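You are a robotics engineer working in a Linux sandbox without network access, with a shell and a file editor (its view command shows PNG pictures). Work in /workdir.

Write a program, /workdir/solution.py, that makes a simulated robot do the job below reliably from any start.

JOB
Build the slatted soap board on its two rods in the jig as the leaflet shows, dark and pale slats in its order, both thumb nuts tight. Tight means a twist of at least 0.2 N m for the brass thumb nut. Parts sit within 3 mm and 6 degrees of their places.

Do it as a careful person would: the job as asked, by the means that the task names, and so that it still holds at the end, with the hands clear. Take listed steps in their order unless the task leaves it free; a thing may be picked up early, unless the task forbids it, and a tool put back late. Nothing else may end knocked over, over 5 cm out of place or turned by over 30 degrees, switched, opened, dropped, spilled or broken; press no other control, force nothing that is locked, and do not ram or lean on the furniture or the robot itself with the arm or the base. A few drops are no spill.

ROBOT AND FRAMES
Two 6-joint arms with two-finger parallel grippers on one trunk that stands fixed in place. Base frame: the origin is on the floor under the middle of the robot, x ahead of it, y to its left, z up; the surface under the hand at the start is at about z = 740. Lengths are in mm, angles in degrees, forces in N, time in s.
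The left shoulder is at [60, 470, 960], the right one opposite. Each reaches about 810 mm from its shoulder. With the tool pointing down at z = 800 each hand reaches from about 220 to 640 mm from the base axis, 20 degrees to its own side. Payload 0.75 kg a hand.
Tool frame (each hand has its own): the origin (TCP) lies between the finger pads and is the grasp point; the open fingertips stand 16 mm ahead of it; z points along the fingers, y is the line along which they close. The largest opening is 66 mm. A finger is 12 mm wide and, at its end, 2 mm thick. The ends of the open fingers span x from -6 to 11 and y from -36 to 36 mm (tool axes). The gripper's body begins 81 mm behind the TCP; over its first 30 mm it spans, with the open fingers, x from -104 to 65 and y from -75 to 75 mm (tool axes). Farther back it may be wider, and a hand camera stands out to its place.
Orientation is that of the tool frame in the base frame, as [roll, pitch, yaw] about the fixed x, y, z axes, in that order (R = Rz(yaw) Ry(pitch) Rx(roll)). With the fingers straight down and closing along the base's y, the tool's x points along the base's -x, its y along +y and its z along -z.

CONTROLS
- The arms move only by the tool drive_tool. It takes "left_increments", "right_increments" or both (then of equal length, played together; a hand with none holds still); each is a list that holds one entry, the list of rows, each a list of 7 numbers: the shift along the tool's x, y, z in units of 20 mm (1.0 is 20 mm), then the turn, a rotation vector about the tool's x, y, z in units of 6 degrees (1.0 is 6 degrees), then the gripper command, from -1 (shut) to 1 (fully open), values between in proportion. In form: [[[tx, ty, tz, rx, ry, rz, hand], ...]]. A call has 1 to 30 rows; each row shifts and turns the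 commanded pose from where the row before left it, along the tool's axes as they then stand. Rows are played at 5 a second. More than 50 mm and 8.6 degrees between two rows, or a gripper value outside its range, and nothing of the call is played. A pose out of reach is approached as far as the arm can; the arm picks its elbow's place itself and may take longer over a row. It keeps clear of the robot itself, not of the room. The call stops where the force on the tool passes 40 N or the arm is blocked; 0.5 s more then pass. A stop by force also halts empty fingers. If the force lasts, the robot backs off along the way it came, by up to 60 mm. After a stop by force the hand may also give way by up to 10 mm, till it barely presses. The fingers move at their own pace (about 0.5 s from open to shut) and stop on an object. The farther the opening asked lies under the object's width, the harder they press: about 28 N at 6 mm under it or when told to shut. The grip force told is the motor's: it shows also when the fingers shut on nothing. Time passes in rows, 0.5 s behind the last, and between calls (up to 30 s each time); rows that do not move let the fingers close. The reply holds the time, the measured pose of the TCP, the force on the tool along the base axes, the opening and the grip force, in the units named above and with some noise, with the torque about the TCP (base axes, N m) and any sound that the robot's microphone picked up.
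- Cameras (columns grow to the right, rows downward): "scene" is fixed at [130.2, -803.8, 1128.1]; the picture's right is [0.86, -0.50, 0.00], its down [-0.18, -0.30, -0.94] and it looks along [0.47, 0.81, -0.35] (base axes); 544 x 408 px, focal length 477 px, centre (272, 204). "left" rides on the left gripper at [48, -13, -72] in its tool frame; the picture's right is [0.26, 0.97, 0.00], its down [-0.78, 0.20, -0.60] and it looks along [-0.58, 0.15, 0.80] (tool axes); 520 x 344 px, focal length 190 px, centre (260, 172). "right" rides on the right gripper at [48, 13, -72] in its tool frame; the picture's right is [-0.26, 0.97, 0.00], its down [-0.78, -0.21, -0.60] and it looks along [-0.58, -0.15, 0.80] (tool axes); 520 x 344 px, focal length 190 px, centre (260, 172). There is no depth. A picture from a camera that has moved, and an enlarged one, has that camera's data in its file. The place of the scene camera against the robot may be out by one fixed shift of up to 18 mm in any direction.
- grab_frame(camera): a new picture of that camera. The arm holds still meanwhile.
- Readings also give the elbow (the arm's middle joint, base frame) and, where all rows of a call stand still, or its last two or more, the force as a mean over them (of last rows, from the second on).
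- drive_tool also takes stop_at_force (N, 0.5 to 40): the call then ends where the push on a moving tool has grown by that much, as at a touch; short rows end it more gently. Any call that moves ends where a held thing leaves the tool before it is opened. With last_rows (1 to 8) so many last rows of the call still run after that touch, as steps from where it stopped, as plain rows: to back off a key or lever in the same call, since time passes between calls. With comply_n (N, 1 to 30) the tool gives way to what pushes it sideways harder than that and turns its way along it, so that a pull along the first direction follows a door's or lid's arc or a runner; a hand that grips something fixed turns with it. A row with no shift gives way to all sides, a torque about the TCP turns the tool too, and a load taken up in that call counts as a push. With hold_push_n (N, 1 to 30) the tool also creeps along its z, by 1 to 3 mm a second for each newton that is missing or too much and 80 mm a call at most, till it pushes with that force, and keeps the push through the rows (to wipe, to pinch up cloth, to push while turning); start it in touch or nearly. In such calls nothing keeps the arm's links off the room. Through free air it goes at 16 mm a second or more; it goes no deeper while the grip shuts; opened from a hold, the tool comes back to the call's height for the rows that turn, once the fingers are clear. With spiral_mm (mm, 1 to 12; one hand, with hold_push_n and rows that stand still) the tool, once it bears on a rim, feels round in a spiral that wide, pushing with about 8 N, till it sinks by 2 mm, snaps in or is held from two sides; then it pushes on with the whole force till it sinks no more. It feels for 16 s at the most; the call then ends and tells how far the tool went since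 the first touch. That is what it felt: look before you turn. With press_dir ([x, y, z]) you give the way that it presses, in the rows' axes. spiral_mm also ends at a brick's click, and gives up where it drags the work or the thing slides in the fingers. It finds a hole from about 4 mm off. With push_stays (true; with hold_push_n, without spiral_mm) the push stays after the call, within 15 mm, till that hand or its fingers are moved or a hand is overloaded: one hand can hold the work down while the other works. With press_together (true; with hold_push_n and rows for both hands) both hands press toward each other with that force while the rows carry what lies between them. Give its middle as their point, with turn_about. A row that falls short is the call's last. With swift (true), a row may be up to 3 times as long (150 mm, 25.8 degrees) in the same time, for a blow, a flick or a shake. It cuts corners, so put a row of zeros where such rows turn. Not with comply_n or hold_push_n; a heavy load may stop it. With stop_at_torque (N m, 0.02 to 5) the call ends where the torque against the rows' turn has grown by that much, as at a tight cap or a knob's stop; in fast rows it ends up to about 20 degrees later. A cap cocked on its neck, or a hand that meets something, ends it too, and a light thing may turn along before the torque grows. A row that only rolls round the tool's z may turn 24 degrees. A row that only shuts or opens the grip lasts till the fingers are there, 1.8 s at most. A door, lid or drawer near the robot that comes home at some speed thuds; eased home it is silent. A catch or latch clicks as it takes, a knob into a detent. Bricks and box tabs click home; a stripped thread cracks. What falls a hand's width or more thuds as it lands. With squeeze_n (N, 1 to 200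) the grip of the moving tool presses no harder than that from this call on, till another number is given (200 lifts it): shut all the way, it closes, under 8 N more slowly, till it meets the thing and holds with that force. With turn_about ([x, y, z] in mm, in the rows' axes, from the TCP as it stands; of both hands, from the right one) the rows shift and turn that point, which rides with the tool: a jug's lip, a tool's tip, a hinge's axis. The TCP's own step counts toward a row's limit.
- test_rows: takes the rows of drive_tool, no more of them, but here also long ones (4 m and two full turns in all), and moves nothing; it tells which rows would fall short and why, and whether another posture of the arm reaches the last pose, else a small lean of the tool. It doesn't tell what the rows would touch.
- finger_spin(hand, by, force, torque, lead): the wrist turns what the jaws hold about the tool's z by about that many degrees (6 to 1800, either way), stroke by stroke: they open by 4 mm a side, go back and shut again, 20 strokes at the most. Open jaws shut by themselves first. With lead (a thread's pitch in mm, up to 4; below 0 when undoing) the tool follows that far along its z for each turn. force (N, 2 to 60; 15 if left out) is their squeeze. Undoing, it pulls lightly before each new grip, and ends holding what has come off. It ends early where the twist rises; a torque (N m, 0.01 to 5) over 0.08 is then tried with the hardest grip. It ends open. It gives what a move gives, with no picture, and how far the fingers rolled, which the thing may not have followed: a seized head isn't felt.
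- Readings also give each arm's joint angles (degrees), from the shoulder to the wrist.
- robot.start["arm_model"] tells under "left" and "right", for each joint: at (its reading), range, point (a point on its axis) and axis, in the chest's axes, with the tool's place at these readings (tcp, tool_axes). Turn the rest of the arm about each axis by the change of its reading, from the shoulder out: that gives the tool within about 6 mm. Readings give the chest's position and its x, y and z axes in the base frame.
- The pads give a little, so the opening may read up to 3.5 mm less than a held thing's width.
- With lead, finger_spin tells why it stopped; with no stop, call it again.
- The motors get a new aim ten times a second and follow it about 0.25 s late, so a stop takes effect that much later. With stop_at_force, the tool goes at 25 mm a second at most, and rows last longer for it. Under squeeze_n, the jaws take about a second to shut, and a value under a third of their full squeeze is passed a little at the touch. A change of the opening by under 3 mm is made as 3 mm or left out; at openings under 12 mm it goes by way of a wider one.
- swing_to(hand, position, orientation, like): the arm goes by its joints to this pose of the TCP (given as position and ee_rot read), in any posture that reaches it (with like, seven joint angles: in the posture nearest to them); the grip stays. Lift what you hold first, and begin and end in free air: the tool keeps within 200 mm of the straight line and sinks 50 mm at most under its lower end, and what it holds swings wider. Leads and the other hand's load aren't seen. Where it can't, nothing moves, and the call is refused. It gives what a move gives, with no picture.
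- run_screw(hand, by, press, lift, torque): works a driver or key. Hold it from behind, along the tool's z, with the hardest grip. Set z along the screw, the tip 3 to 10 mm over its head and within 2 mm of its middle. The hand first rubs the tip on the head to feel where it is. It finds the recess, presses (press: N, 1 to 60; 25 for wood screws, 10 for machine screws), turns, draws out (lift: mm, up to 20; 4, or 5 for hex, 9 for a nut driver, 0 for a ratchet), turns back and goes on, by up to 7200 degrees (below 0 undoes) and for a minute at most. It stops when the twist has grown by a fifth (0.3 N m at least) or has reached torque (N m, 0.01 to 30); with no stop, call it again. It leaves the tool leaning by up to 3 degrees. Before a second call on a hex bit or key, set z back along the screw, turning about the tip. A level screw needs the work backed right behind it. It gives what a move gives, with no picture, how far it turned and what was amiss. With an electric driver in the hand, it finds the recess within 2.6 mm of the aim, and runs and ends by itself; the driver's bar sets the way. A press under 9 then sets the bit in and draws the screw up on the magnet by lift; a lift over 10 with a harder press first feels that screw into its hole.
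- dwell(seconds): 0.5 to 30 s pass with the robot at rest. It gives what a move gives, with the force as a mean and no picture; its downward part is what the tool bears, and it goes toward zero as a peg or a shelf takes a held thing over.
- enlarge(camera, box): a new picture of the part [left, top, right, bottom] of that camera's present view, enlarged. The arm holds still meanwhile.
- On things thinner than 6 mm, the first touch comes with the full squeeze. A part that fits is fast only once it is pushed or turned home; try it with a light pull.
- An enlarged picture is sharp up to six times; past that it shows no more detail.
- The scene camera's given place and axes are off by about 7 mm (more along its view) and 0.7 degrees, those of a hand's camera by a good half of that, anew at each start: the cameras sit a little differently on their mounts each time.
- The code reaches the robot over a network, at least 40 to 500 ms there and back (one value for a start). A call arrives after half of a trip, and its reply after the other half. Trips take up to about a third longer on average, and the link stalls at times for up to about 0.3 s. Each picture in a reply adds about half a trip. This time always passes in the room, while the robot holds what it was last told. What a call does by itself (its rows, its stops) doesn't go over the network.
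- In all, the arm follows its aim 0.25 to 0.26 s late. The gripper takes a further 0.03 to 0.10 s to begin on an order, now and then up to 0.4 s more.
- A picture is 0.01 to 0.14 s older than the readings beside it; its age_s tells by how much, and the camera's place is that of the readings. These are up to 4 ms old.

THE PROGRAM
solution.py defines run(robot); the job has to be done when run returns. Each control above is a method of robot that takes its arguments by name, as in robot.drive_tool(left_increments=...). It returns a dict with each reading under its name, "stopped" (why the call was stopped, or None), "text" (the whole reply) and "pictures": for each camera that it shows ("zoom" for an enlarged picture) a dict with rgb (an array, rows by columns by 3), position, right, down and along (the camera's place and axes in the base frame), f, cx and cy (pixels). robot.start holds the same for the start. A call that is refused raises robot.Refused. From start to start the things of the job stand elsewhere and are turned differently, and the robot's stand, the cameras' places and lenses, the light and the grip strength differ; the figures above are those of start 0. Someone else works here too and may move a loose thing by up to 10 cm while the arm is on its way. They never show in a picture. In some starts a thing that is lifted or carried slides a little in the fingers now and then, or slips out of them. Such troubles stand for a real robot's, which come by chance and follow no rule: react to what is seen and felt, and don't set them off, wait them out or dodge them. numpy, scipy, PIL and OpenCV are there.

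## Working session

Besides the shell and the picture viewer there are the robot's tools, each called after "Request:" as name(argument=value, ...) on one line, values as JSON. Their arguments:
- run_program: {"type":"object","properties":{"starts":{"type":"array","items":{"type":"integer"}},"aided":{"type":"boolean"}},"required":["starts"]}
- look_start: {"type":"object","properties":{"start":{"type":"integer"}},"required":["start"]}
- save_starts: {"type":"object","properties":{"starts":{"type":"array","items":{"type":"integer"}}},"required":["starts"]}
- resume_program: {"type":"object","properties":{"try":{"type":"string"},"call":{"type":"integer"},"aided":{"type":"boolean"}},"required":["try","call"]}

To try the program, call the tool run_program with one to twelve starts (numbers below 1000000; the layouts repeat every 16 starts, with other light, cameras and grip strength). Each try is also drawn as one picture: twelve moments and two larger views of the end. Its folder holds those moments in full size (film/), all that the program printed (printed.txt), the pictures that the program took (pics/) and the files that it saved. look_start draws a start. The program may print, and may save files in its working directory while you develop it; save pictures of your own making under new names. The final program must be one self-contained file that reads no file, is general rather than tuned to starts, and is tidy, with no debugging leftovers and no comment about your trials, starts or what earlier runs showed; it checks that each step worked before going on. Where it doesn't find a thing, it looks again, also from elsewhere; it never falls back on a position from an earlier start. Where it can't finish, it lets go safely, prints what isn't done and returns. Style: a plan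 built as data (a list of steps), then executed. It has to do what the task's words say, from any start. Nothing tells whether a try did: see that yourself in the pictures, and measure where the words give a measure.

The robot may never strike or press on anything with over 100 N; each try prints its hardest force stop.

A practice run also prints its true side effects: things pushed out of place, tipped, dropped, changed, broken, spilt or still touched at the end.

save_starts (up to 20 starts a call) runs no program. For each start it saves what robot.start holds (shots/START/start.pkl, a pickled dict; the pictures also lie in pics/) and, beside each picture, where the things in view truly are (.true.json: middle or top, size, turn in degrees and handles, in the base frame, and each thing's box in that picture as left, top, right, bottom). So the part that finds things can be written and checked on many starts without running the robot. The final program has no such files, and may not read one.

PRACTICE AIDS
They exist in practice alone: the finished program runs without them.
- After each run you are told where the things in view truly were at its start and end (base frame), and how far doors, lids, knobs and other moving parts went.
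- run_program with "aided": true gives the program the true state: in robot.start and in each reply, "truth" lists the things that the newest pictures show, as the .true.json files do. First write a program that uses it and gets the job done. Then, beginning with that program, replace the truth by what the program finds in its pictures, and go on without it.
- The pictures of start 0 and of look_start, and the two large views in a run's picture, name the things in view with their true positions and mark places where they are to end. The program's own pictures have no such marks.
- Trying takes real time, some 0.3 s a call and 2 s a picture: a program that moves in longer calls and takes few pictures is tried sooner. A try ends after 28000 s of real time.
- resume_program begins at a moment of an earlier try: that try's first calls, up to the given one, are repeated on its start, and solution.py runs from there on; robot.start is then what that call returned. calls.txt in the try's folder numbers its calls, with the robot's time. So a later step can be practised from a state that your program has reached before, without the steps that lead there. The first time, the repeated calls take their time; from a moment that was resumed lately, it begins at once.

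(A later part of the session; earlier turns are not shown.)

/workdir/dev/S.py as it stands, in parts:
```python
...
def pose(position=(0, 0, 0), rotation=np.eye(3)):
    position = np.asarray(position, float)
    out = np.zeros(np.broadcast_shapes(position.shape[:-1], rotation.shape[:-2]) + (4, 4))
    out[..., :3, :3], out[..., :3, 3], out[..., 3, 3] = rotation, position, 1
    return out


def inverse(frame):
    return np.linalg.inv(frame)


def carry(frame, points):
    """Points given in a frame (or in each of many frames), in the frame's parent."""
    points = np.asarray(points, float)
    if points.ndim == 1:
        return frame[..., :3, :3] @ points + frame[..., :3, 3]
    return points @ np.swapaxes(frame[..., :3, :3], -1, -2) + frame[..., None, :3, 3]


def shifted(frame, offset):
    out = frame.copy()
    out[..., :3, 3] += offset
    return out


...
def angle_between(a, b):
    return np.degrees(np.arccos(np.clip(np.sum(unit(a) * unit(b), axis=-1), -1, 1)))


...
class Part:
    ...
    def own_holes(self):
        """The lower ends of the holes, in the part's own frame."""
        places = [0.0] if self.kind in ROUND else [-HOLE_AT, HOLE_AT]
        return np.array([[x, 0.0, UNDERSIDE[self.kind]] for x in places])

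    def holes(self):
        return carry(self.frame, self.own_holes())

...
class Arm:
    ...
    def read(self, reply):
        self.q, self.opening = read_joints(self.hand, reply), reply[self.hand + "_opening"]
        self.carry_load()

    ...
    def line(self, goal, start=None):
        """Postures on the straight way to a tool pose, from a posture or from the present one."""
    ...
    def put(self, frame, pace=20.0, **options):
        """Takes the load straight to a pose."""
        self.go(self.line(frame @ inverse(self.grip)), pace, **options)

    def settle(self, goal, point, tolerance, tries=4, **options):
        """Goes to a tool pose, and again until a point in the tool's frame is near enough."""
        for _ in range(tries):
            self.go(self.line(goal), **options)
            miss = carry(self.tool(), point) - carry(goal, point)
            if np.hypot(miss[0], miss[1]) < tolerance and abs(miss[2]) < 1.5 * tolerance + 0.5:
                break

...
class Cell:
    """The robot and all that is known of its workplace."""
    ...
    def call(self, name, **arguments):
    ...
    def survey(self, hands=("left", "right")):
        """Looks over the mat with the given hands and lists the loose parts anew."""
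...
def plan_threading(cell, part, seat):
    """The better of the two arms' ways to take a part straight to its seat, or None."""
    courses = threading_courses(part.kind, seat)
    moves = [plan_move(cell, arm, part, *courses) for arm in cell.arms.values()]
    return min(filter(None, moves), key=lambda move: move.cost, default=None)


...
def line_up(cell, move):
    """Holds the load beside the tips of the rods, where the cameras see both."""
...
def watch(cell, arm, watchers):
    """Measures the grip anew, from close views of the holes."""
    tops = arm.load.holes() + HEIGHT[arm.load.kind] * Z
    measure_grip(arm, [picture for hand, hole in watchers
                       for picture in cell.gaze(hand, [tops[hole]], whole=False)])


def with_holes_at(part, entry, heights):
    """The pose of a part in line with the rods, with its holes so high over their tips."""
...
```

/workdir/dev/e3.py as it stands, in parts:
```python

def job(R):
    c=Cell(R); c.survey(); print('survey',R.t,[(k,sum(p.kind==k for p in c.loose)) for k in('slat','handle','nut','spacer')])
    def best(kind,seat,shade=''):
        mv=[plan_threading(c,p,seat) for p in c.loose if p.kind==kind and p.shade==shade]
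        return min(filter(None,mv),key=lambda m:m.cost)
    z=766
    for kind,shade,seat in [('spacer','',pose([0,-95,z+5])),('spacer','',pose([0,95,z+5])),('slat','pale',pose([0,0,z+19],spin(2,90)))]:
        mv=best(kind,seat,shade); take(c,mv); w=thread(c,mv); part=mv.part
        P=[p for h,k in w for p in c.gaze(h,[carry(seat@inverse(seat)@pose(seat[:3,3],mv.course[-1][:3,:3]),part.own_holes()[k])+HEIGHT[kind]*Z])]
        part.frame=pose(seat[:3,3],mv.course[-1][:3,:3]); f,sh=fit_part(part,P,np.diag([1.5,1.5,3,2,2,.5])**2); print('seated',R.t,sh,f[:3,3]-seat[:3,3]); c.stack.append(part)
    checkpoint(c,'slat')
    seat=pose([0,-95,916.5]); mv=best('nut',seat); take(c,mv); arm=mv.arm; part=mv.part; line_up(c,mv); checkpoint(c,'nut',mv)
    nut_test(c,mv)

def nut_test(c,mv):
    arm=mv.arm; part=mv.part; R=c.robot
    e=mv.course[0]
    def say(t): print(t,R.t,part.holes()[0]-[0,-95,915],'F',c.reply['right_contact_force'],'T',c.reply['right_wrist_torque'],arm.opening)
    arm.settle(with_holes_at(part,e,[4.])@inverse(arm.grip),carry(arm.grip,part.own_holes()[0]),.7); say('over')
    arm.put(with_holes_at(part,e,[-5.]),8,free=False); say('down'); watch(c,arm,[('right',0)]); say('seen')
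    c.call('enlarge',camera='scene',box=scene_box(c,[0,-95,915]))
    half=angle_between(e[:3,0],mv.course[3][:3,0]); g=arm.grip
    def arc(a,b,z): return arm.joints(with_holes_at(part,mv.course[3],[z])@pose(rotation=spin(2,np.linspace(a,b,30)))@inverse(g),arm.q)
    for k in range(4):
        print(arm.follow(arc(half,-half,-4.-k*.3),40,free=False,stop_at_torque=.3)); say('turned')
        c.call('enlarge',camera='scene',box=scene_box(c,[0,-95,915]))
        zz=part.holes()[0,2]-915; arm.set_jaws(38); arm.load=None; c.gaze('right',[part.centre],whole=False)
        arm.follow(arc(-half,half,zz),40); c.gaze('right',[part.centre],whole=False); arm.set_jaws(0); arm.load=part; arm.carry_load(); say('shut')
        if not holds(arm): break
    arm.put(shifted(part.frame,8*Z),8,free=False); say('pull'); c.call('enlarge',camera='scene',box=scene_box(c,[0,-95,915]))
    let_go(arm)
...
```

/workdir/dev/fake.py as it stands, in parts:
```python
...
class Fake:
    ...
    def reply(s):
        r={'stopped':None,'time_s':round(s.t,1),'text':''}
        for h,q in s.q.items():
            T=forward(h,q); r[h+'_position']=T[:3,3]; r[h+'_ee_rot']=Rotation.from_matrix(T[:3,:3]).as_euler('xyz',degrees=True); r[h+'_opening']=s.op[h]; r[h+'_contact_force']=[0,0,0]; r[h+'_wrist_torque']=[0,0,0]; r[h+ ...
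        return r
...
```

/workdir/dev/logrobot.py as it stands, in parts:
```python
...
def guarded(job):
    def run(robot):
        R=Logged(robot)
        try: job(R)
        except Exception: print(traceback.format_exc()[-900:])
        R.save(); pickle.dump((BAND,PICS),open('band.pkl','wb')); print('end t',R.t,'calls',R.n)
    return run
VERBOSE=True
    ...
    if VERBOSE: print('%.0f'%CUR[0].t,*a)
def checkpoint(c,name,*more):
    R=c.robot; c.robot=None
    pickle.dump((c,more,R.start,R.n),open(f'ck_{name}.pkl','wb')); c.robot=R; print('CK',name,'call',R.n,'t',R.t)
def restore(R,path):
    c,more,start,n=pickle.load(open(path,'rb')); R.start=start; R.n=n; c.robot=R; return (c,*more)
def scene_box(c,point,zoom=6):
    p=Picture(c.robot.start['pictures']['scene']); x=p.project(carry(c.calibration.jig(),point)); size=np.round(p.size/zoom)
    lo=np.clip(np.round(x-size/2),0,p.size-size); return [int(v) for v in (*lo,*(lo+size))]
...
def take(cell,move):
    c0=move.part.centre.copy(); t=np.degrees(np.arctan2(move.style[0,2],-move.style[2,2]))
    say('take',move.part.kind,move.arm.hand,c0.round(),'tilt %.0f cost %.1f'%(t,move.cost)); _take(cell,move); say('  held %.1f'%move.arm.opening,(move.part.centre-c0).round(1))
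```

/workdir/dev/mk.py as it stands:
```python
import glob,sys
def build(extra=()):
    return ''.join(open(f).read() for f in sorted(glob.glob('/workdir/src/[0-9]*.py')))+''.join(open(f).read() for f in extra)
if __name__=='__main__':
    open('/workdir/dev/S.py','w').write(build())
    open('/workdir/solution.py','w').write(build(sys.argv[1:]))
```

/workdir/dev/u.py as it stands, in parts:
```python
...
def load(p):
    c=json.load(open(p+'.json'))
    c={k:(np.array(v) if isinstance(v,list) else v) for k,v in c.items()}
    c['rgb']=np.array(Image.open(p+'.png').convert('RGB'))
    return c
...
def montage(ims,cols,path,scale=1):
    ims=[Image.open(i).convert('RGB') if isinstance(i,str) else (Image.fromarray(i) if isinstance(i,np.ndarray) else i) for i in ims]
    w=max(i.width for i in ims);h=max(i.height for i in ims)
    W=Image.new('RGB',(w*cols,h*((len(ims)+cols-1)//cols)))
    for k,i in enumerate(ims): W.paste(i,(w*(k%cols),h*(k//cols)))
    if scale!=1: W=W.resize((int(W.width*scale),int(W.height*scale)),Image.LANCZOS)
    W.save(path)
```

View /workdir/start0/pics/000_scene.png

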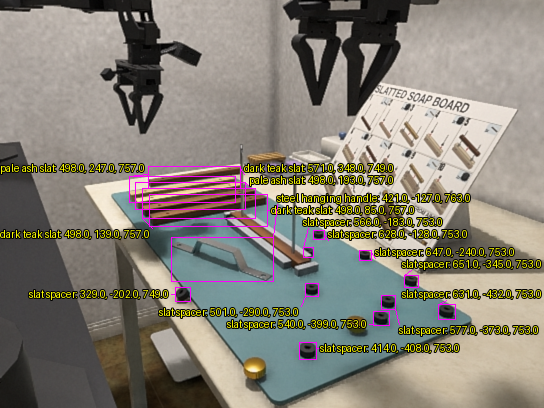

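Request:
run_program(starts=[0,11])

```text
start 0: the program ran to its end; ended at 150 s after 86 calls; force stops 0; side effects: none; picture: runs/010_start0/film.png
truly, at the start (base frame, mm): slat spacer middle [566.0, -183.0, 753.0], turned -103.0 degrees; slat spacer middle [631.0, -432.0, 753.0], turned -103.0 degrees; pale ash slat middle [498.0, 193.0, 757.0], turned 0.0 degrees; slat spacer middle [414.0, -408.0, 753.0], turned 113.0 degrees; slat spacer middle [647.0, -240.0, 753.0], turned -4.0 degrees; dark teak slat middle [498.0, 85.0, 757.0], turned 0.0 degrees; slat spacer middle [329.0, -202.0, 749.0], turned 120.0 degrees; slat spacer middle [651.0, -345.0, 753.0], turned 11.0 degrees; dark teak slat middle [571.0, 348.0, 749.0], turned 1.0 degrees; slat spacer middle [501.0, -290.0, 753.0], turned -94.0 degrees; slat spacer middle [540.0, -399.0, 753.0], turned -97.0 degrees; pale ash slat middle [498.0, 247.0, 757.0], turned 0.0 degrees; slat spacer middle [577.0, -373.0, 753.0], turned 122.0 degrees; slat spacer middle [628.0, -128.0, 753.0], turned -8.0 degrees; dark teak slat middle [498.0, 139.0, 757.0], turned 0.0 degrees; steel hanging handle middle [421.0, -127.0, 763.0], turned 114.0 degrees
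truly, at the end (base frame, mm): slat spacer middle [566.0, -183.0, 753.0], turned -103.0 degrees; pale ash slat middle [528.0, -100.0, 785.0], turned -90.0 degrees; slat spacer middle [414.0, -408.0, 753.0], turned 113.0 degrees; slat spacer middle [647.0, -240.0, 753.0], turned -4.0 degrees; dark teak slat middle [498.0, 85.0, 757.0], turned 0.0 degrees; slat spacer middle [329.0, -202.0, 749.0], turned 121.0 degrees; dark teak slat middle [571.0, 348.0, 749.0], turned 1.0 degrees; slat spacer middle [501.0, -290.0, 753.0], turned -94.0 degrees; slat spacer middle [540.0, -399.0, 753.0], turned -97.0 degrees; pale ash slat middle [498.0, 247.0, 757.0], turned 0.0 degrees; slat spacer middle [577.0, -373.0, 753.0], turned 122.0 degrees; slat spacer middle [628.0, -128.0, 753.0], turned -8.0 degrees; dark teak slat middle [498.0, 139.0, 757.0], turned 0.0 degrees; steel hanging handle middle [421.0, -127.0, 763.0], turned 114.0 degrees; brass thumb nut middle [498.0, -398.0, 755.0], turned 84.0 degrees; brass thumb nut middle [341.0, -408.0, 755.0], turned -117.0 degrees
survey 31.9 [('slat', 5), ('handle', 1), ('nut', 2), ('spacer', 11)]
32 take spacer right [ 103. -332.  753.] tilt 38 cost 0.3
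48   settle 2 [-1.  -0.3 -0.1]
49   held 17.6 [ 0.1  0.  -0.3]
52   pin right [ 0.3 -0.7]
52   grip spacer 0.97 [-0.1 -0.   1.2] [-0.1 -0.3  0. ] holes [[-24.8, 6.8, 11.5]]
58   settle 3 [ 0.5 -0.3 -0.9]
60   grip spacer 1.00 [-0.  -0.   0.1] [-0.   0.1  0. ] holes [[1.9, 0.2, -5.7]]
seated 66.2 0.8382352941176471 [0.77 0.07 0.88]
66 take spacer right [ 123. -245.  753.] tilt 38 cost 0.3
80   settle 1 [-0.   0.1  0.7]
82   held 17.9 [0.2 0.1 0.1]
87   pin right [0.6 0.4]
87   grip spacer 0.94 [-0.3  0.   1.2] [-0.6  1.4  0. ] holes [[-22.6, -1.6, 9.1]]
93   settle 3 [-0.6  0.5 -1.6]
95   grip spacer 0.93 [ 0.  -0.1  0.1] [-0.3 -0.2  0. ] holes [[0.1, 0.7, -5.5]]
seated 101.8 0.8308823529411765 [ 0.31 -0.42  1.21]
102 take slat left [-30. 293. 757.] tilt 40 cost 0.5
117   settle 3 [ 0.1 -0.4 -0.2]
118   held 23.0 [-0.3  0.1 -0.3]
127   pin left [ 0.3 -0.6]
127   pin right [-0.1 -0.5]
127   grip slat 1.00 [-0.2 -0.1 -0. ] [-0.4  0.1  0.1] holes [[-22.5, 13.5, 8.7], [-21.4, 13.5, 6.9]]
135   settle 4 [-0.4  0.7 -2.8]
137   grip slat 1.00 [-0.1  0.3 -0.2] [0.  0.1 0.2] holes [[0.9, 0.3, -4.4], [1.2, 0.6, 7.0]]
139   settle 1 [-0.4  0.5  1.6]
141   grip slat 0.93 [ 0.  -0.2 -0.4] [-0.   0.2 -0.1] holes [[0.9, 1.0, -6.1], [1.1, 1.0, -7.5]]
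seated 148.1 0.8846153846153846 [-0.07  0.58  0.71]
Traceback (most recent call last):
  File "solution.py", line 1764, in run
    try: job(R)
         ~~~^^^
  File "solution.py", line 1814, in job
    checkpoint(c,'slat')
    ~~~~~~~~~~^^^^^^^^^^
  File "solution.py", line 1774, in checkpoint
    pickle.dump((c,more,R.start,R.n),open(f'ck_{name}.pkl','wb')); c.robot=R; print('CK',name,'call',R.n,'t',R.t)
    ~~~~~~~~~~~^^^^^^^^^^^^^^^^^^^^^^^^^^^^^^^^^^^^^^^^^^^^^^^^^^
_pickle.PicklingError: Can't pickle <class '<run_path>.Cell'>: import of module '<run_path>' failed

end t 148.1 calls 86

start 11: the program ran to its end; ended at 59 s after 21 calls; force stops 0; side effects: none; picture: runs/010_start11/film.png
truly, at the start (base frame, mm): slat spacer middle [433.0, 21.0, 753.0], turned -102.0 degrees; slat spacer middle [589.0, -323.0, 753.0], turned -56.0 degrees; pale ash slat middle [448.0, 293.0, 757.0], turned 0.0 degrees; slat spacer middle [520.0, -357.0, 753.0], turned -91.0 degrees; slat spacer middle [520.0, -71.0, 753.0], turned -41.0 degrees; dark teak slat middle [448.0, 185.0, 757.0], turned 0.0 degrees; slat spacer middle [355.0, -294.0, 753.0], turned 84.0 degrees; slat spacer middle [291.0, -220.0, 753.0], turned -86.0 degrees; dark teak slat middle [417.0, 428.0, 756.0], turned 10.0 degrees; slat spacer middle [431.0, -113.0, 753.0], turned -27.0 degrees; slat spacer middle [276.0, -27.0, 749.0], turned -87.0 degrees; pale ash slat middle [448.0, 347.0, 757.0], turned 0.0 degrees; slat spacer middle [303.0, -265.0, 753.0], turned 8.0 degrees; slat spacer middle [465.0, -168.0, 753.0], turned -176.0 degrees; dark teak slat middle [448.0, 239.0, 757.0], turned 0.0 degrees; steel hanging handle middle [347.0, 12.0, 763.0], turned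 103.0 degrees
truly, at the end (base frame, mm): slat spacer middle [553.0, -252.0, 753.0], turned -46.0 degrees; pale ash slat middle [448.0, 293.0, 757.0], turned 0.0 degrees; slat spacer middle [520.0, -357.0, 753.0], turned -92.0 degrees; slat spacer middle [520.0, -71.0, 753.0], turned -41.0 degrees; dark teak slat middle [448.0, 185.0, 757.0], turned 0.0 degrees; slat spacer middle [355.0, -294.0, 753.0], turned 84.0 degrees; slat spacer middle [291.0, -220.0, 753.0], turned -86.0 degrees; dark teak slat middle [417.0, 428.0, 756.0], turned 10.0 degrees; slat spacer middle [431.0, -113.0, 753.0], turned -27.0 degrees; slat spacer middle [276.0, -27.0, 749.0], turned -87.0 degrees; pale ash slat middle [448.0, 347.0, 757.0], turned 0.0 degrees; slat spacer middle [303.0, -265.0, 753.0], turned 8.0 degrees; slat spacer middle [465.0, -168.0, 753.0], turned -176.0 degrees; dark teak slat middle [448.0, 239.0, 757.0], turned 0.0 degrees; steel hanging handle middle [347.0, 12.0, 763.0], turned 103.0 degrees; brass thumb nut middle [364.0, -234.0, 755.0], turned -81.0 degrees
survey 38.1 [('slat', 5), ('handle', 1), ('nut', 2), ('spacer', 11)]
38 take spacer right [ 111. -324.  753.] tilt 38 cost 0.2
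Traceback (most recent call last):
  File "solution.py", line 1764, in run
    try: job(R)
         ~~~^^^
  File "solution.py", line 1811, in job
    mv=best(kind,seat,shade); take(c,mv); w=thread(c,mv); part=mv.part
                              ~~~~^^^^^^
  File "solution.py", line 1801, in take
    say('take',move.part.kind,move.arm.hand,c0.round(),'tilt %.0f cost %.1f'%(t,move.cost)); _take(cell,move); say('  held %.1f'%move.arm.opening,(move.part.centre-c0).round(1))
                                                                                             ~~~~~^^^^^^^^^^^
  File "solution.py", line 1618, in take
    raise Missing(f"the {part.kind} is not where it was")
<run_path>.Missing: the spacer is not where it was

end t 56.9 calls 21
```

```bash
cd /workdir/dev; python3 - <<'E'
s=open('logrobot.py').read()
s=s.replace("def checkpoint(c,name,*more):\n","import sys,types\ndef _register():\n    m=types.ModuleType(__name__); m.__dict__.update(globals()); sys.modules[__name__]=m\ndef checkpoint(c,name,*more):\n    _register()\n")
s=s.replace("def restore(R,path):\n","def restore(R,path):\n    _register()\n")
open('logrobot.py','w').write(s)
e=open('e3.py').read()
i=e.index('def nut_test')
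head='''
def job(R):
    c=Cell(R); c.survey(('right',)); print('survey',R.t,[(k,sum(p.kind==k for p in c.loose)) for k in('slat','handle','nut','spacer')])
    def best(kind,seat,shade=''):
        mv=[plan_threading(c,p,seat) for p in c.loose if p.kind==kind and p.shade==shade]
        return min(filter(None,mv),key=lambda m:m.cost)
    seat=pose([0,-95,916.5]); mv=best('nut',seat); take(c,mv); arm=mv.arm; part=mv.part; line_up(c,mv); checkpoint(c,'nut',mv)
    nut_test(c,mv)

'''
open('e4.py','w').write(head+e[i:])
E
python3 mk.py logrobot.py e4.py
```

```text
(no output)
```

Request:
run_program(starts=[0])

```text
start 0: the program ran to its end; ended at 98 s after 58 calls; force stops 0; side effects: none; picture: runs/011_start0/film.png
truly, at the start (base frame, mm): slat spacer middle [566.0, -183.0, 753.0], turned -103.0 degrees; slat spacer middle [631.0, -432.0, 753.0], turned -103.0 degrees; pale ash slat middle [498.0, 193.0, 757.0], turned 0.0 degrees; slat spacer middle [414.0, -408.0, 753.0], turned 113.0 degrees; slat spacer middle [647.0, -240.0, 753.0], turned -4.0 degrees; dark teak slat middle [498.0, 85.0, 757.0], turned 0.0 degrees; slat spacer middle [329.0, -202.0, 749.0], turned 120.0 degrees; slat spacer middle [651.0, -345.0, 753.0], turned 11.0 degrees; dark teak slat middle [571.0, 348.0, 749.0], turned 1.0 degrees; slat spacer middle [501.0, -290.0, 753.0], turned -94.0 degrees; slat spacer middle [540.0, -399.0, 753.0], turned -97.0 degrees; pale ash slat middle [498.0, 247.0, 757.0], turned 0.0 degrees; slat spacer middle [577.0, -373.0, 753.0], turned 122.0 degrees; slat spacer middle [628.0, -128.0, 753.0], turned -8.0 degrees; dark teak slat middle [498.0, 139.0, 757.0], turned 0.0 degrees; steel hanging handle middle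 [421.0, -127.0, 763.0], turned 114.0 degrees
truly, at the end (base frame, mm): slat spacer middle [566.0, -183.0, 753.0], turned -103.0 degrees; slat spacer middle [631.0, -432.0, 753.0], turned -103.0 degrees; pale ash slat middle [498.0, 193.0, 757.0], turned 0.0 degrees; slat spacer middle [414.0, -408.0, 753.0], turned 113.0 degrees; slat spacer middle [647.0, -240.0, 753.0], turned -4.0 degrees; dark teak slat middle [498.0, 85.0, 757.0], turned 0.0 degrees; slat spacer middle [329.0, -202.0, 749.0], turned 121.0 degrees; slat spacer middle [651.0, -345.0, 753.0], turned 11.0 degrees; dark teak slat middle [571.0, 348.0, 749.0], turned 1.0 degrees; slat spacer middle [501.0, -290.0, 753.0], turned -94.0 degrees; slat spacer middle [540.0, -399.0, 753.0], turned -97.0 degrees; pale ash slat middle [498.0, 247.0, 757.0], turned 0.0 degrees; slat spacer middle [577.0, -373.0, 753.0], turned 122.0 degrees; slat spacer middle [628.0, -128.0, 753.0], turned -8.0 degrees; dark teak slat middle [498.0, 139.0, 757.0], turned 0.0 degrees; steel hanging handle middle [421.0, -127.0, 763.0], turned 114.0 degrees
survey 24.1 [('slat', 5), ('handle', 1), ('nut', 2), ('spacer', 10)]
24 take nut right [ -30. -298.  754.] tilt 38 cost 2.6
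33   settle 1 [-1.   0.2 -0.5]
34   held 25.0 [-0.1  0.  -0.5]
39   pin right [ 0.2 -0.2]
39   grip nut 0.97 [-0.1  0.2 -1. ] [-0.3 -1.4 -0. ] holes [[-23.5, -3.6, 8.6]]
CK nut call 20 t 38.9
45   settle 3 [-0.   0.1 -0.8]
over 44.8 [-0.03  0.05  3.15] F [1.9, 0.6, -2.8] T [0.12, -0.19, 0.15] 25.0
down 46.7 [-1.36 -0.03 -3.84] F [-6.2, -6.0, -2.2] T [0.17, -0.23, 0.17] 25.0
47   grip nut 0.98 [-0.4 -0.4  1.7] [ 0.7 -1.8  0. ] holes [[-0.9, -0.1, -1.3]]
seen 46.7 [-0.9  -0.11 -1.26] F [-6.2, -6.0, -2.2] T [0.17, -0.23, 0.17] 25.0
None
turned 51.4 [ 1.71 -0.18 -1.19] F [-1.9, -2.4, 0.3] T [0.01, -0.05, 0.12] 24.6
shut 58.8 [0.13 0.55 0.5 ] F [1.0, 1.5, -0.5] T [-0.08, -0.04, 0.01] 24.6
None
turned 64.3 [ 0.87 -0.65 -0.02] F [-9.7, -9.9, 0.1] T [0.1, -0.19, 0.24] 24.6
shut 71.2 [0.21 0.28 1.62] F [0.5, 0.1, -0.7] T [0.05, -0.17, 0.08] 25.0
None
turned 74.4 [ 0.87 -1.46  1.08] F [-11.0, -12.8, -0.9] T [0.16, -0.3, 0.2] 24.6
shut 81.4 [1.04 0.51 2.12] F [0.0, -0.5, -0.4] T [0.15, -0.25, 0.15] 25.0
None
turned 84.5 [ 0.86 -1.39  1.36] F [-10.7, -11.8, 0.2] T [0.2, -0.38, 0.22] 25.0
shut 91.9 [-1.21  0.28  2.31] F [0.9, 0.5, -1.3] T [0.17, -0.22, 0.16] 25.0
pull 93.8 [-4.57  0.56  3.84] F [4.3, 4.7, -2.0] T [-0.18, 0.02, -0.04] 25.0
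end t 97.5 calls 58
```

```bash
cd /workdir/dev; cat u.py; ls ../runs/011_start0/pics | grep png | tr '\n' ' '; sed -n 18,60p ../runs/011_start0/calls.txt | cut -c1-220
```

```text
import json, numpy as np
from PIL import Image
def load(p):
    c=json.load(open(p+'.json'))
    c={k:(np.array(v) if isinstance(v,list) else v) for k,v in c.items()}
    c['rgb']=np.array(Image.open(p+'.png').convert('RGB'))
    return c
def ray(c,u,v):
    d=c['along']+c['right']*(u-c['cx'])/c['f']+c['down']*(v-c['cy'])/c['f']
    return d/np.linalg.norm(d)
def onz(c,u,v,z):
    d=ray(c,u,v); return c['position']+d*(z-c['position'][2])/d[2]
def proj(c,P):
    d=np.asarray(P,float)-c['position']
    return np.stack([c['cx']+c['f']*(d@c['right'])/(d@c['along']),c['cy']+c['f']*(d@c['down'])/(d@c['along'])],-1)
def montage(ims,cols,path,scale=1):
    ims=[Image.open(i).convert('RGB') if isinstance(i,str) else (Image.fromarray(i) if isinstance(i,np.ndarray) else i) for i in ims]
    w=max(i.width for i in ims);h=max(i.height for i in ims)
    W=Image.new('RGB',(w*cols,h*((len(ims)+cols-1)//cols)))
    for k,i in enumerate(ims): W.paste(i,(w*(k%cols),h*(k//cols)))
    if scale!=1: W=W.resize((int(W.width*scale),int(W.height*scale)),Image.LANCZOS)
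    W.save(path)
000_left.png 000_right.png 000_scene.png 008_right.png 010_right.png 013_right.png 015_right.png 018_right.png 019_zoom.png 024_right.png 025_zoom.png 031_zoom.png 032_zoom.png 035_zoom.png 037_zoom.png 040_zoom.png 044_zoom.png 046_zoom.png 049_zoom.png 052_zoom.png 055_zoom.png 057_zoom.png 061_zoom.png 063_zoom.png 066_zoom.png 069_zoom.png 18 38.9 s drive_tool
19 39.1 s grab_frame
20 39.4 s enlarge
21 41.7 s drive_tool
22 43.2 s drive_tool
23 44.8 s drive_tool
24 46.7 s drive_tool
25 46.9 s enlarge
26 47.5 s enlarge
27 51.4 s drive_tool
28 51.6 s enlarge
29 53.1 s drive_tool
30 53.3 s enlarge
31 56.7 s drive_tool
32 56.9 s enlarge
33 58.8 s drive_tool
34 64.3 s drive_tool
35 64.5 s enlarge
36 66.0 s drive_tool
37 66.2 s enlarge
38 69.7 s drive_tool
39 69.9 s enlarge
40 71.2 s drive_tool
41 74.4 s drive_tool
42 74.6 s enlarge
43 75.6 s drive_tool
44 75.9 s enlarge
45 79.5 s drive_tool
46 79.7 s enlarge
47 81.4 s drive_tool
48 84.5 s drive_tool
49 84.7 s enlarge
50 86.2 s drive_tool
51 86.4 s enlarge
52 89.9 s drive_tool
53 90.1 s enlarge
54 91.9 s drive_tool
55 93.8 s drive_tool
56 94.1 s enlarge
57 95.6 s drive_tool
58 97.5 s drive_tool
```

View /workdir/runs/011_start0/film.png

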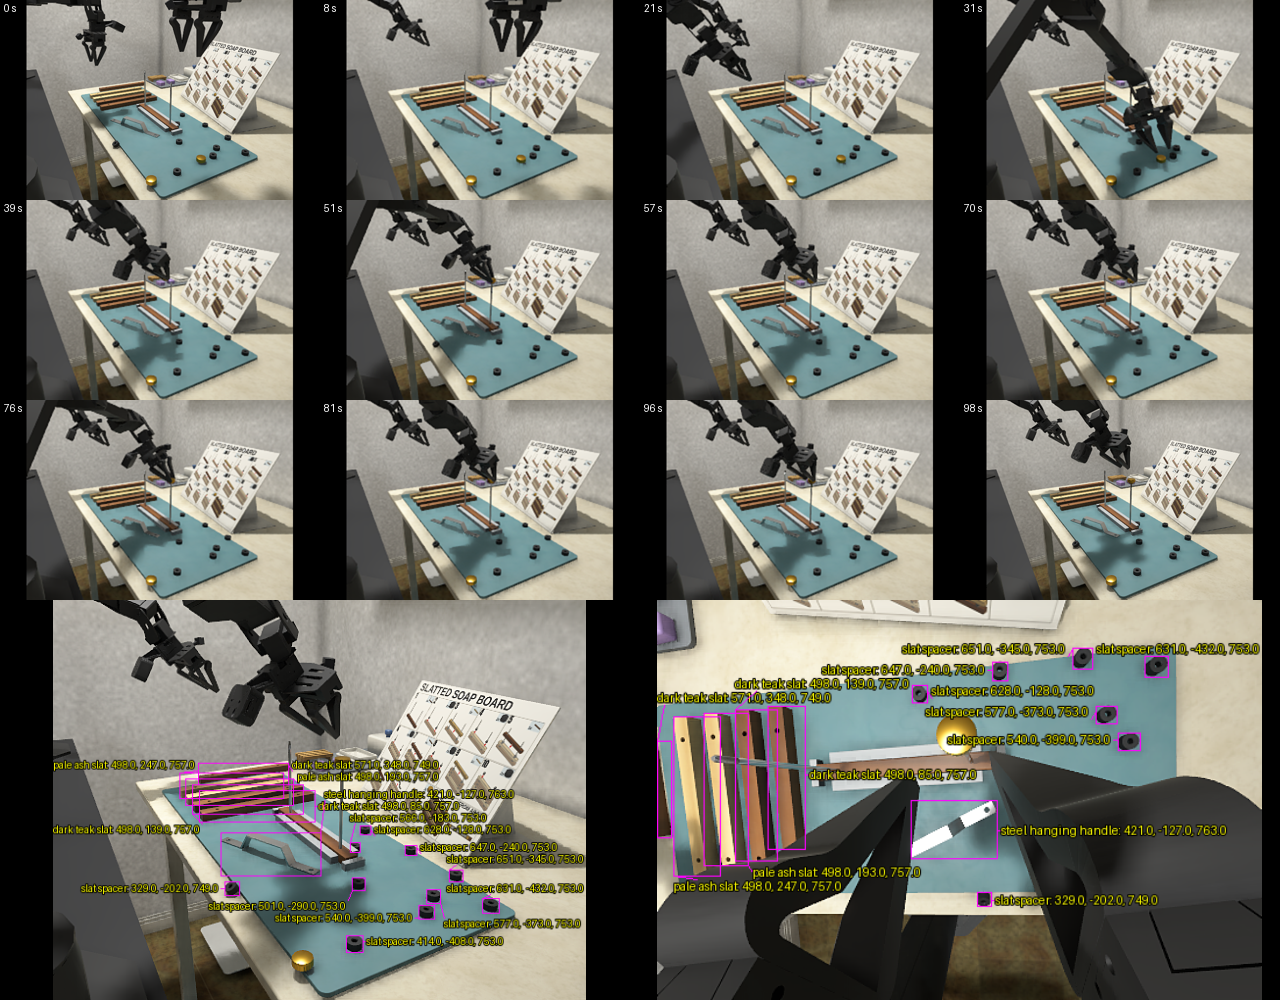

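```bash
cd /workdir/dev; python3 - <<'E'
from u import *
import json
d='../runs/011_start0/pics/'
names=['025','031','032','035','037','040','044','046','049','052','055','057','061','063','066','069']
for n in names:
    c=load(d+n+'_zoom'); print(n,c['rgb'].shape,c['f'])
montage([d+n+'_zoom.png' for n in names],4,'m.png',0.7)
E
```

```text
025 (344, 520, 3) 568.9
031 (344, 520, 3) 568.9
032 (408, 544, 3) 2849.2
035 (408, 544, 3) 2849.2
037 (344, 520, 3) 568.9
040 (344, 520, 3) 568.9
044 (408, 544, 3) 2849.2
046 (344, 520, 3) 568.9
049 (344, 520, 3) 568.9
052 (408, 544, 3) 2849.2
055 (344, 520, 3) 568.9
057 (344, 520, 3) 568.9
061 (408, 544, 3) 2849.2
063 (344, 520, 3) 568.9
066 (344, 520, 3) 568.9
069 (408, 544, 3) 2849.2
```

View /workdir/dev/m.png

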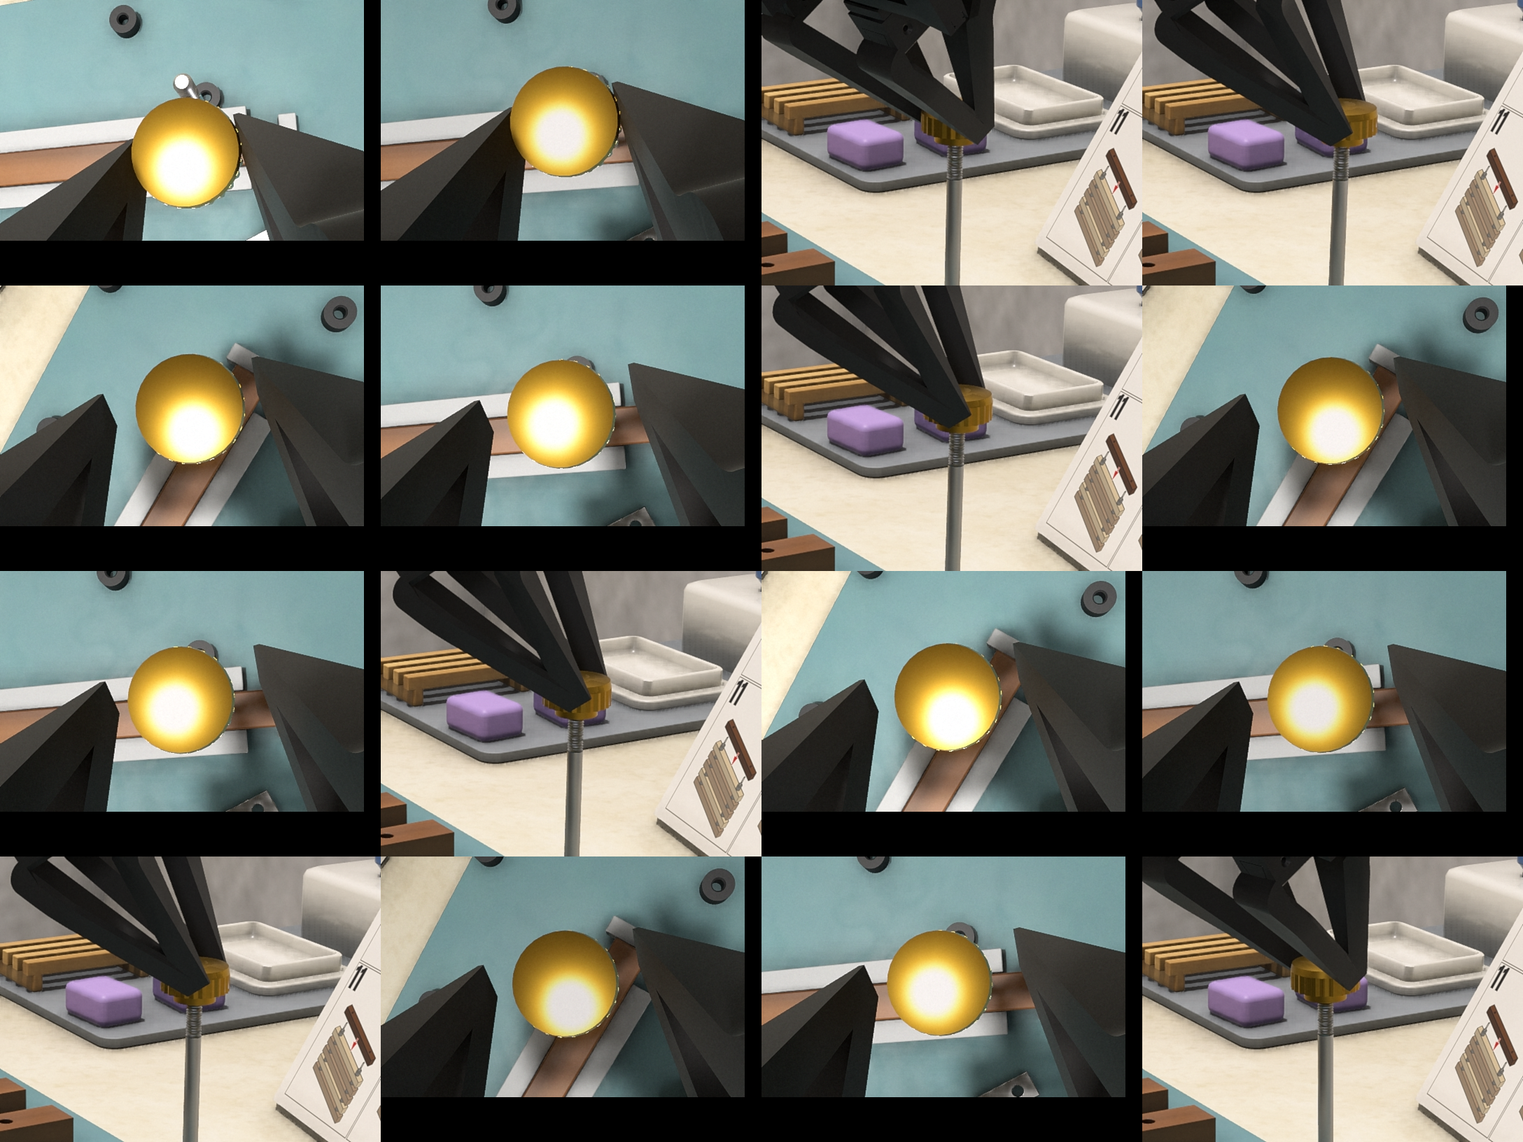

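```bash
cd /workdir/dev; python3 - <<'E'
from u import *
import cv2
d='../runs/011_start0/pics/'
ims=[]
for n in ['032','035','044','052','061','069']:
    c=load(d+n+'_zoom'); im=c['rgb'][130:300,200:350]
    im=cv2.resize(im,None,fx=3.4,fy=3.4,interpolation=cv2.INTER_CUBIC)
    im=np.clip((im/255.)**0.7*255,0,255).astype(np.uint8)
    for y in range(0,im.shape[0],34): cv2.line(im,(0,y),(15,y),(255,0,0),1)
    ims.append(im)
montage(ims,3,'m.png')
E
```

```text
(no output)
```

View /workdir/dev/m.png

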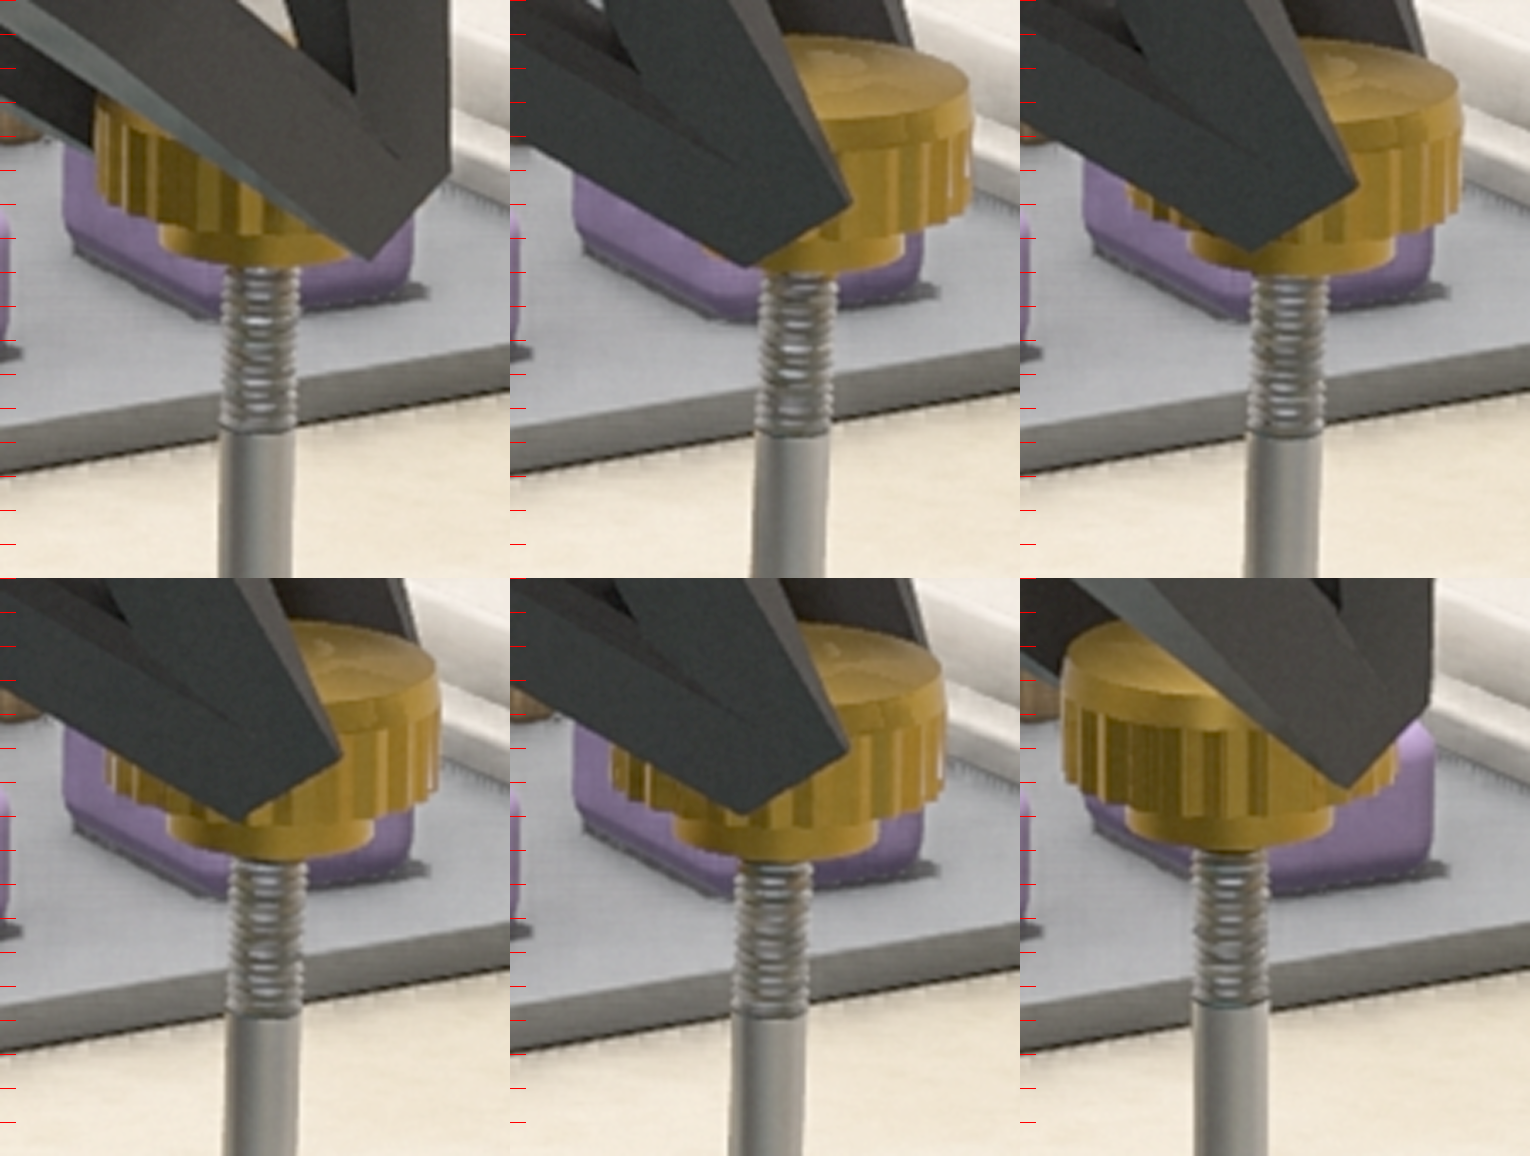

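```bash
cd /workdir/dev; cat > e5.py <<'E'

def job(R):
    global VERBOSE; VERBOSE=False
    c,mv=restore(R,'/workdir/runs/011_start0/ck_nut.pkl')
    arm=mv.arm; part=mv.part; e=mv.course[0]
    def say(t): print(t,R.t,(part.holes()[0]-[0,-95,915]).round(1),'F',c.reply['right_contact_force'],arm.opening,c.reply['text'][-60:] if 'sound' in c.reply['text'] else '')
    print('stroke',angle_between(e[:3,0],mv.course[-1][:3,0]))
    for off in [(0,3.5),(0,-2.5),(2.5,0),(0,1.5),(0,0)]:
        f=lambda z:shifted(with_holes_at(part,e,[z]),[*off,0])
        arm.settle(f(4.)@inverse(arm.grip),carry(arm.grip,part.own_holes()[0]),.6); say('over %s'%(off,))
        arm.put(f(-5.),8,free=False); watch(c,arm,[('right',0)]); say(' down')
        c.call('enlarge',camera='scene',box=scene_box(c,[0,-95,915]))
        arm.put(f(9.),8,free=False); watch(c,arm,[('right',0)]); say(' up')
        c.call('enlarge',camera='scene',box=scene_box(c,[0,-95,915]))
run=guarded(job)
E
python3 mk.py logrobot.py e5.py; ls ../runs/011_start0
```

```text
band.pkl
calls.txt
ck_nut.pkl
film
film.png
log.pkl
pics
printed.txt
solution.py
```

Request:
resume_program(try="runs/011_start0", call=20)

```text
start 0: the program ran to its end; ended at 93 s after 47 calls; force stops 0; side effects: db nut a is still touched; picture: runs/012_start0/film.png
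truly, at the start (base frame, mm): slat spacer middle [566.0, -183.0, 753.0], turned -103.0 degrees; slat spacer middle [631.0, -432.0, 753.0], turned -103.0 degrees; pale ash slat middle [498.0, 193.0, 757.0], turned 0.0 degrees; slat spacer middle [414.0, -408.0, 753.0], turned 113.0 degrees; slat spacer middle [647.0, -240.0, 753.0], turned -4.0 degrees; dark teak slat middle [498.0, 85.0, 757.0], turned 0.0 degrees; slat spacer middle [329.0, -202.0, 749.0], turned 120.0 degrees; slat spacer middle [651.0, -345.0, 753.0], turned 11.0 degrees; dark teak slat middle [571.0, 348.0, 749.0], turned 1.0 degrees; slat spacer middle [501.0, -290.0, 753.0], turned -94.0 degrees; slat spacer middle [540.0, -399.0, 753.0], turned -97.0 degrees; pale ash slat middle [498.0, 247.0, 757.0], turned 0.0 degrees; slat spacer middle [577.0, -373.0, 753.0], turned 122.0 degrees; slat spacer middle [628.0, -128.0, 753.0], turned -8.0 degrees; dark teak slat middle [498.0, 139.0, 757.0], turned 0.0 degrees; steel hanging handle middle [421.0, -127.0, 763.0], turned 114.0 degrees
truly, at the end (base frame, mm): slat spacer middle [566.0, -183.0, 753.0], turned -103.0 degrees; slat spacer middle [631.0, -432.0, 753.0], turned -103.0 degrees; pale ash slat middle [498.0, 193.0, 757.0], turned 0.0 degrees; slat spacer middle [414.0, -408.0, 753.0], turned 113.0 degrees; slat spacer middle [647.0, -240.0, 753.0], turned -4.0 degrees; dark teak slat middle [498.0, 85.0, 757.0], turned 0.0 degrees; slat spacer middle [329.0, -202.0, 749.0], turned 121.0 degrees; slat spacer middle [651.0, -345.0, 753.0], turned 11.0 degrees; dark teak slat middle [571.0, 348.0, 749.0], turned 1.0 degrees; slat spacer middle [501.0, -290.0, 753.0], turned -94.0 degrees; slat spacer middle [540.0, -399.0,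 753.0], turned -97.0 degrees; pale ash slat middle [498.0, 247.0, 757.0], turned 0.0 degrees; slat spacer middle [577.0, -373.0, 753.0], turned 122.0 degrees; slat spacer middle [628.0, -128.0, 753.0], turned -8.0 degrees; dark teak slat middle [498.0, 139.0, 757.0], turned 0.0 degrees; steel hanging handle middle [421.0, -127.0, 763.0], turned 114.0 degrees
stroke 54.999999999999986
over (0, 3.5) 45.9 [-0.7  3.7  3.4] F [-2.7, -1.3, -2.7] 25.0 
 down 47.6 [ 0.2  4.  -1.7] F [-1.3, 0.5, -0.5] 25.0 
 up 50.3 [ 2.   2.8 10. ] F [-1.4, -3.1, -1.9] 25.0 
over (0, -2.5) 55.8 [ 0.1 -2.2  3.8] F [4.5, 4.1, -1.1] 25.0 
 down 57.7 [ 0.6 -3.  -1.3] F [1.9, 1.5, -0.5] 25.0 
 up 60.4 [-0.1 -1.9  9.7] F [-0.4, -0.4, -3.9] 25.0 
over (2.5, 0) 67.3 [4.2 1.3 5.2] F [5.2, 5.2, 0.7] 25.0 
 down 69.2 [ 3.9 -0.9 -1.3] F [-0.4, -1.0, 0.8] 25.0 
 up 71.9 [ 3.3 -1.   7.1] F [2.9, 0.8, -3.3] 25.0 
over (0, 1.5) 75.8 [0.2 1.1 3.8] F [5.8, 5.8, -1.3] 25.0 
 down 77.7 [ 1.9 -0.1 -2.5] F [-2.9, -2.1, 0.1] 25.0 
 up 80.5 [-0.6  1.8  5.4] F [2.2, 4.0, -3.1] 25.0 
over (0, 0) 87.5 [0.1 0.5 3.6] F [4.9, 4.7, -1.2] 24.6 
 down 89.3 [ 1.5 -0.1 -1.9] F [1.1, 0.5, -1.8] 24.6 
 up 92.1 [-1.  -0.5  6.4] F [2.3, 1.9, -5.5] 24.6 
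end t 92.1 calls 67
```

```bash
cd /workdir/dev; cat > sz.py <<'E'
from u import *
import cv2,glob,sys
def scene_zooms(d):
    return [f[:-4] for f in sorted(glob.glob(d+'/pics/*_zoom.png')) if load(f[:-4])['rgb'].shape[0]==408]
if __name__=='__main__':
    ims=[]
    for f in scene_zooms('../runs/'+sys.argv[1]):
        im=load(f)['rgb'][110:300,190:360]
        im=cv2.resize(im,None,fx=1.8,fy=1.8,interpolation=cv2.INTER_CUBIC)
        ims.append(np.clip((im/255.)**0.7*255,0,255).astype(np.uint8))
    montage(ims,5,'m.png')
E
python3 sz.py 012_start0
```

```text
(no output)
```

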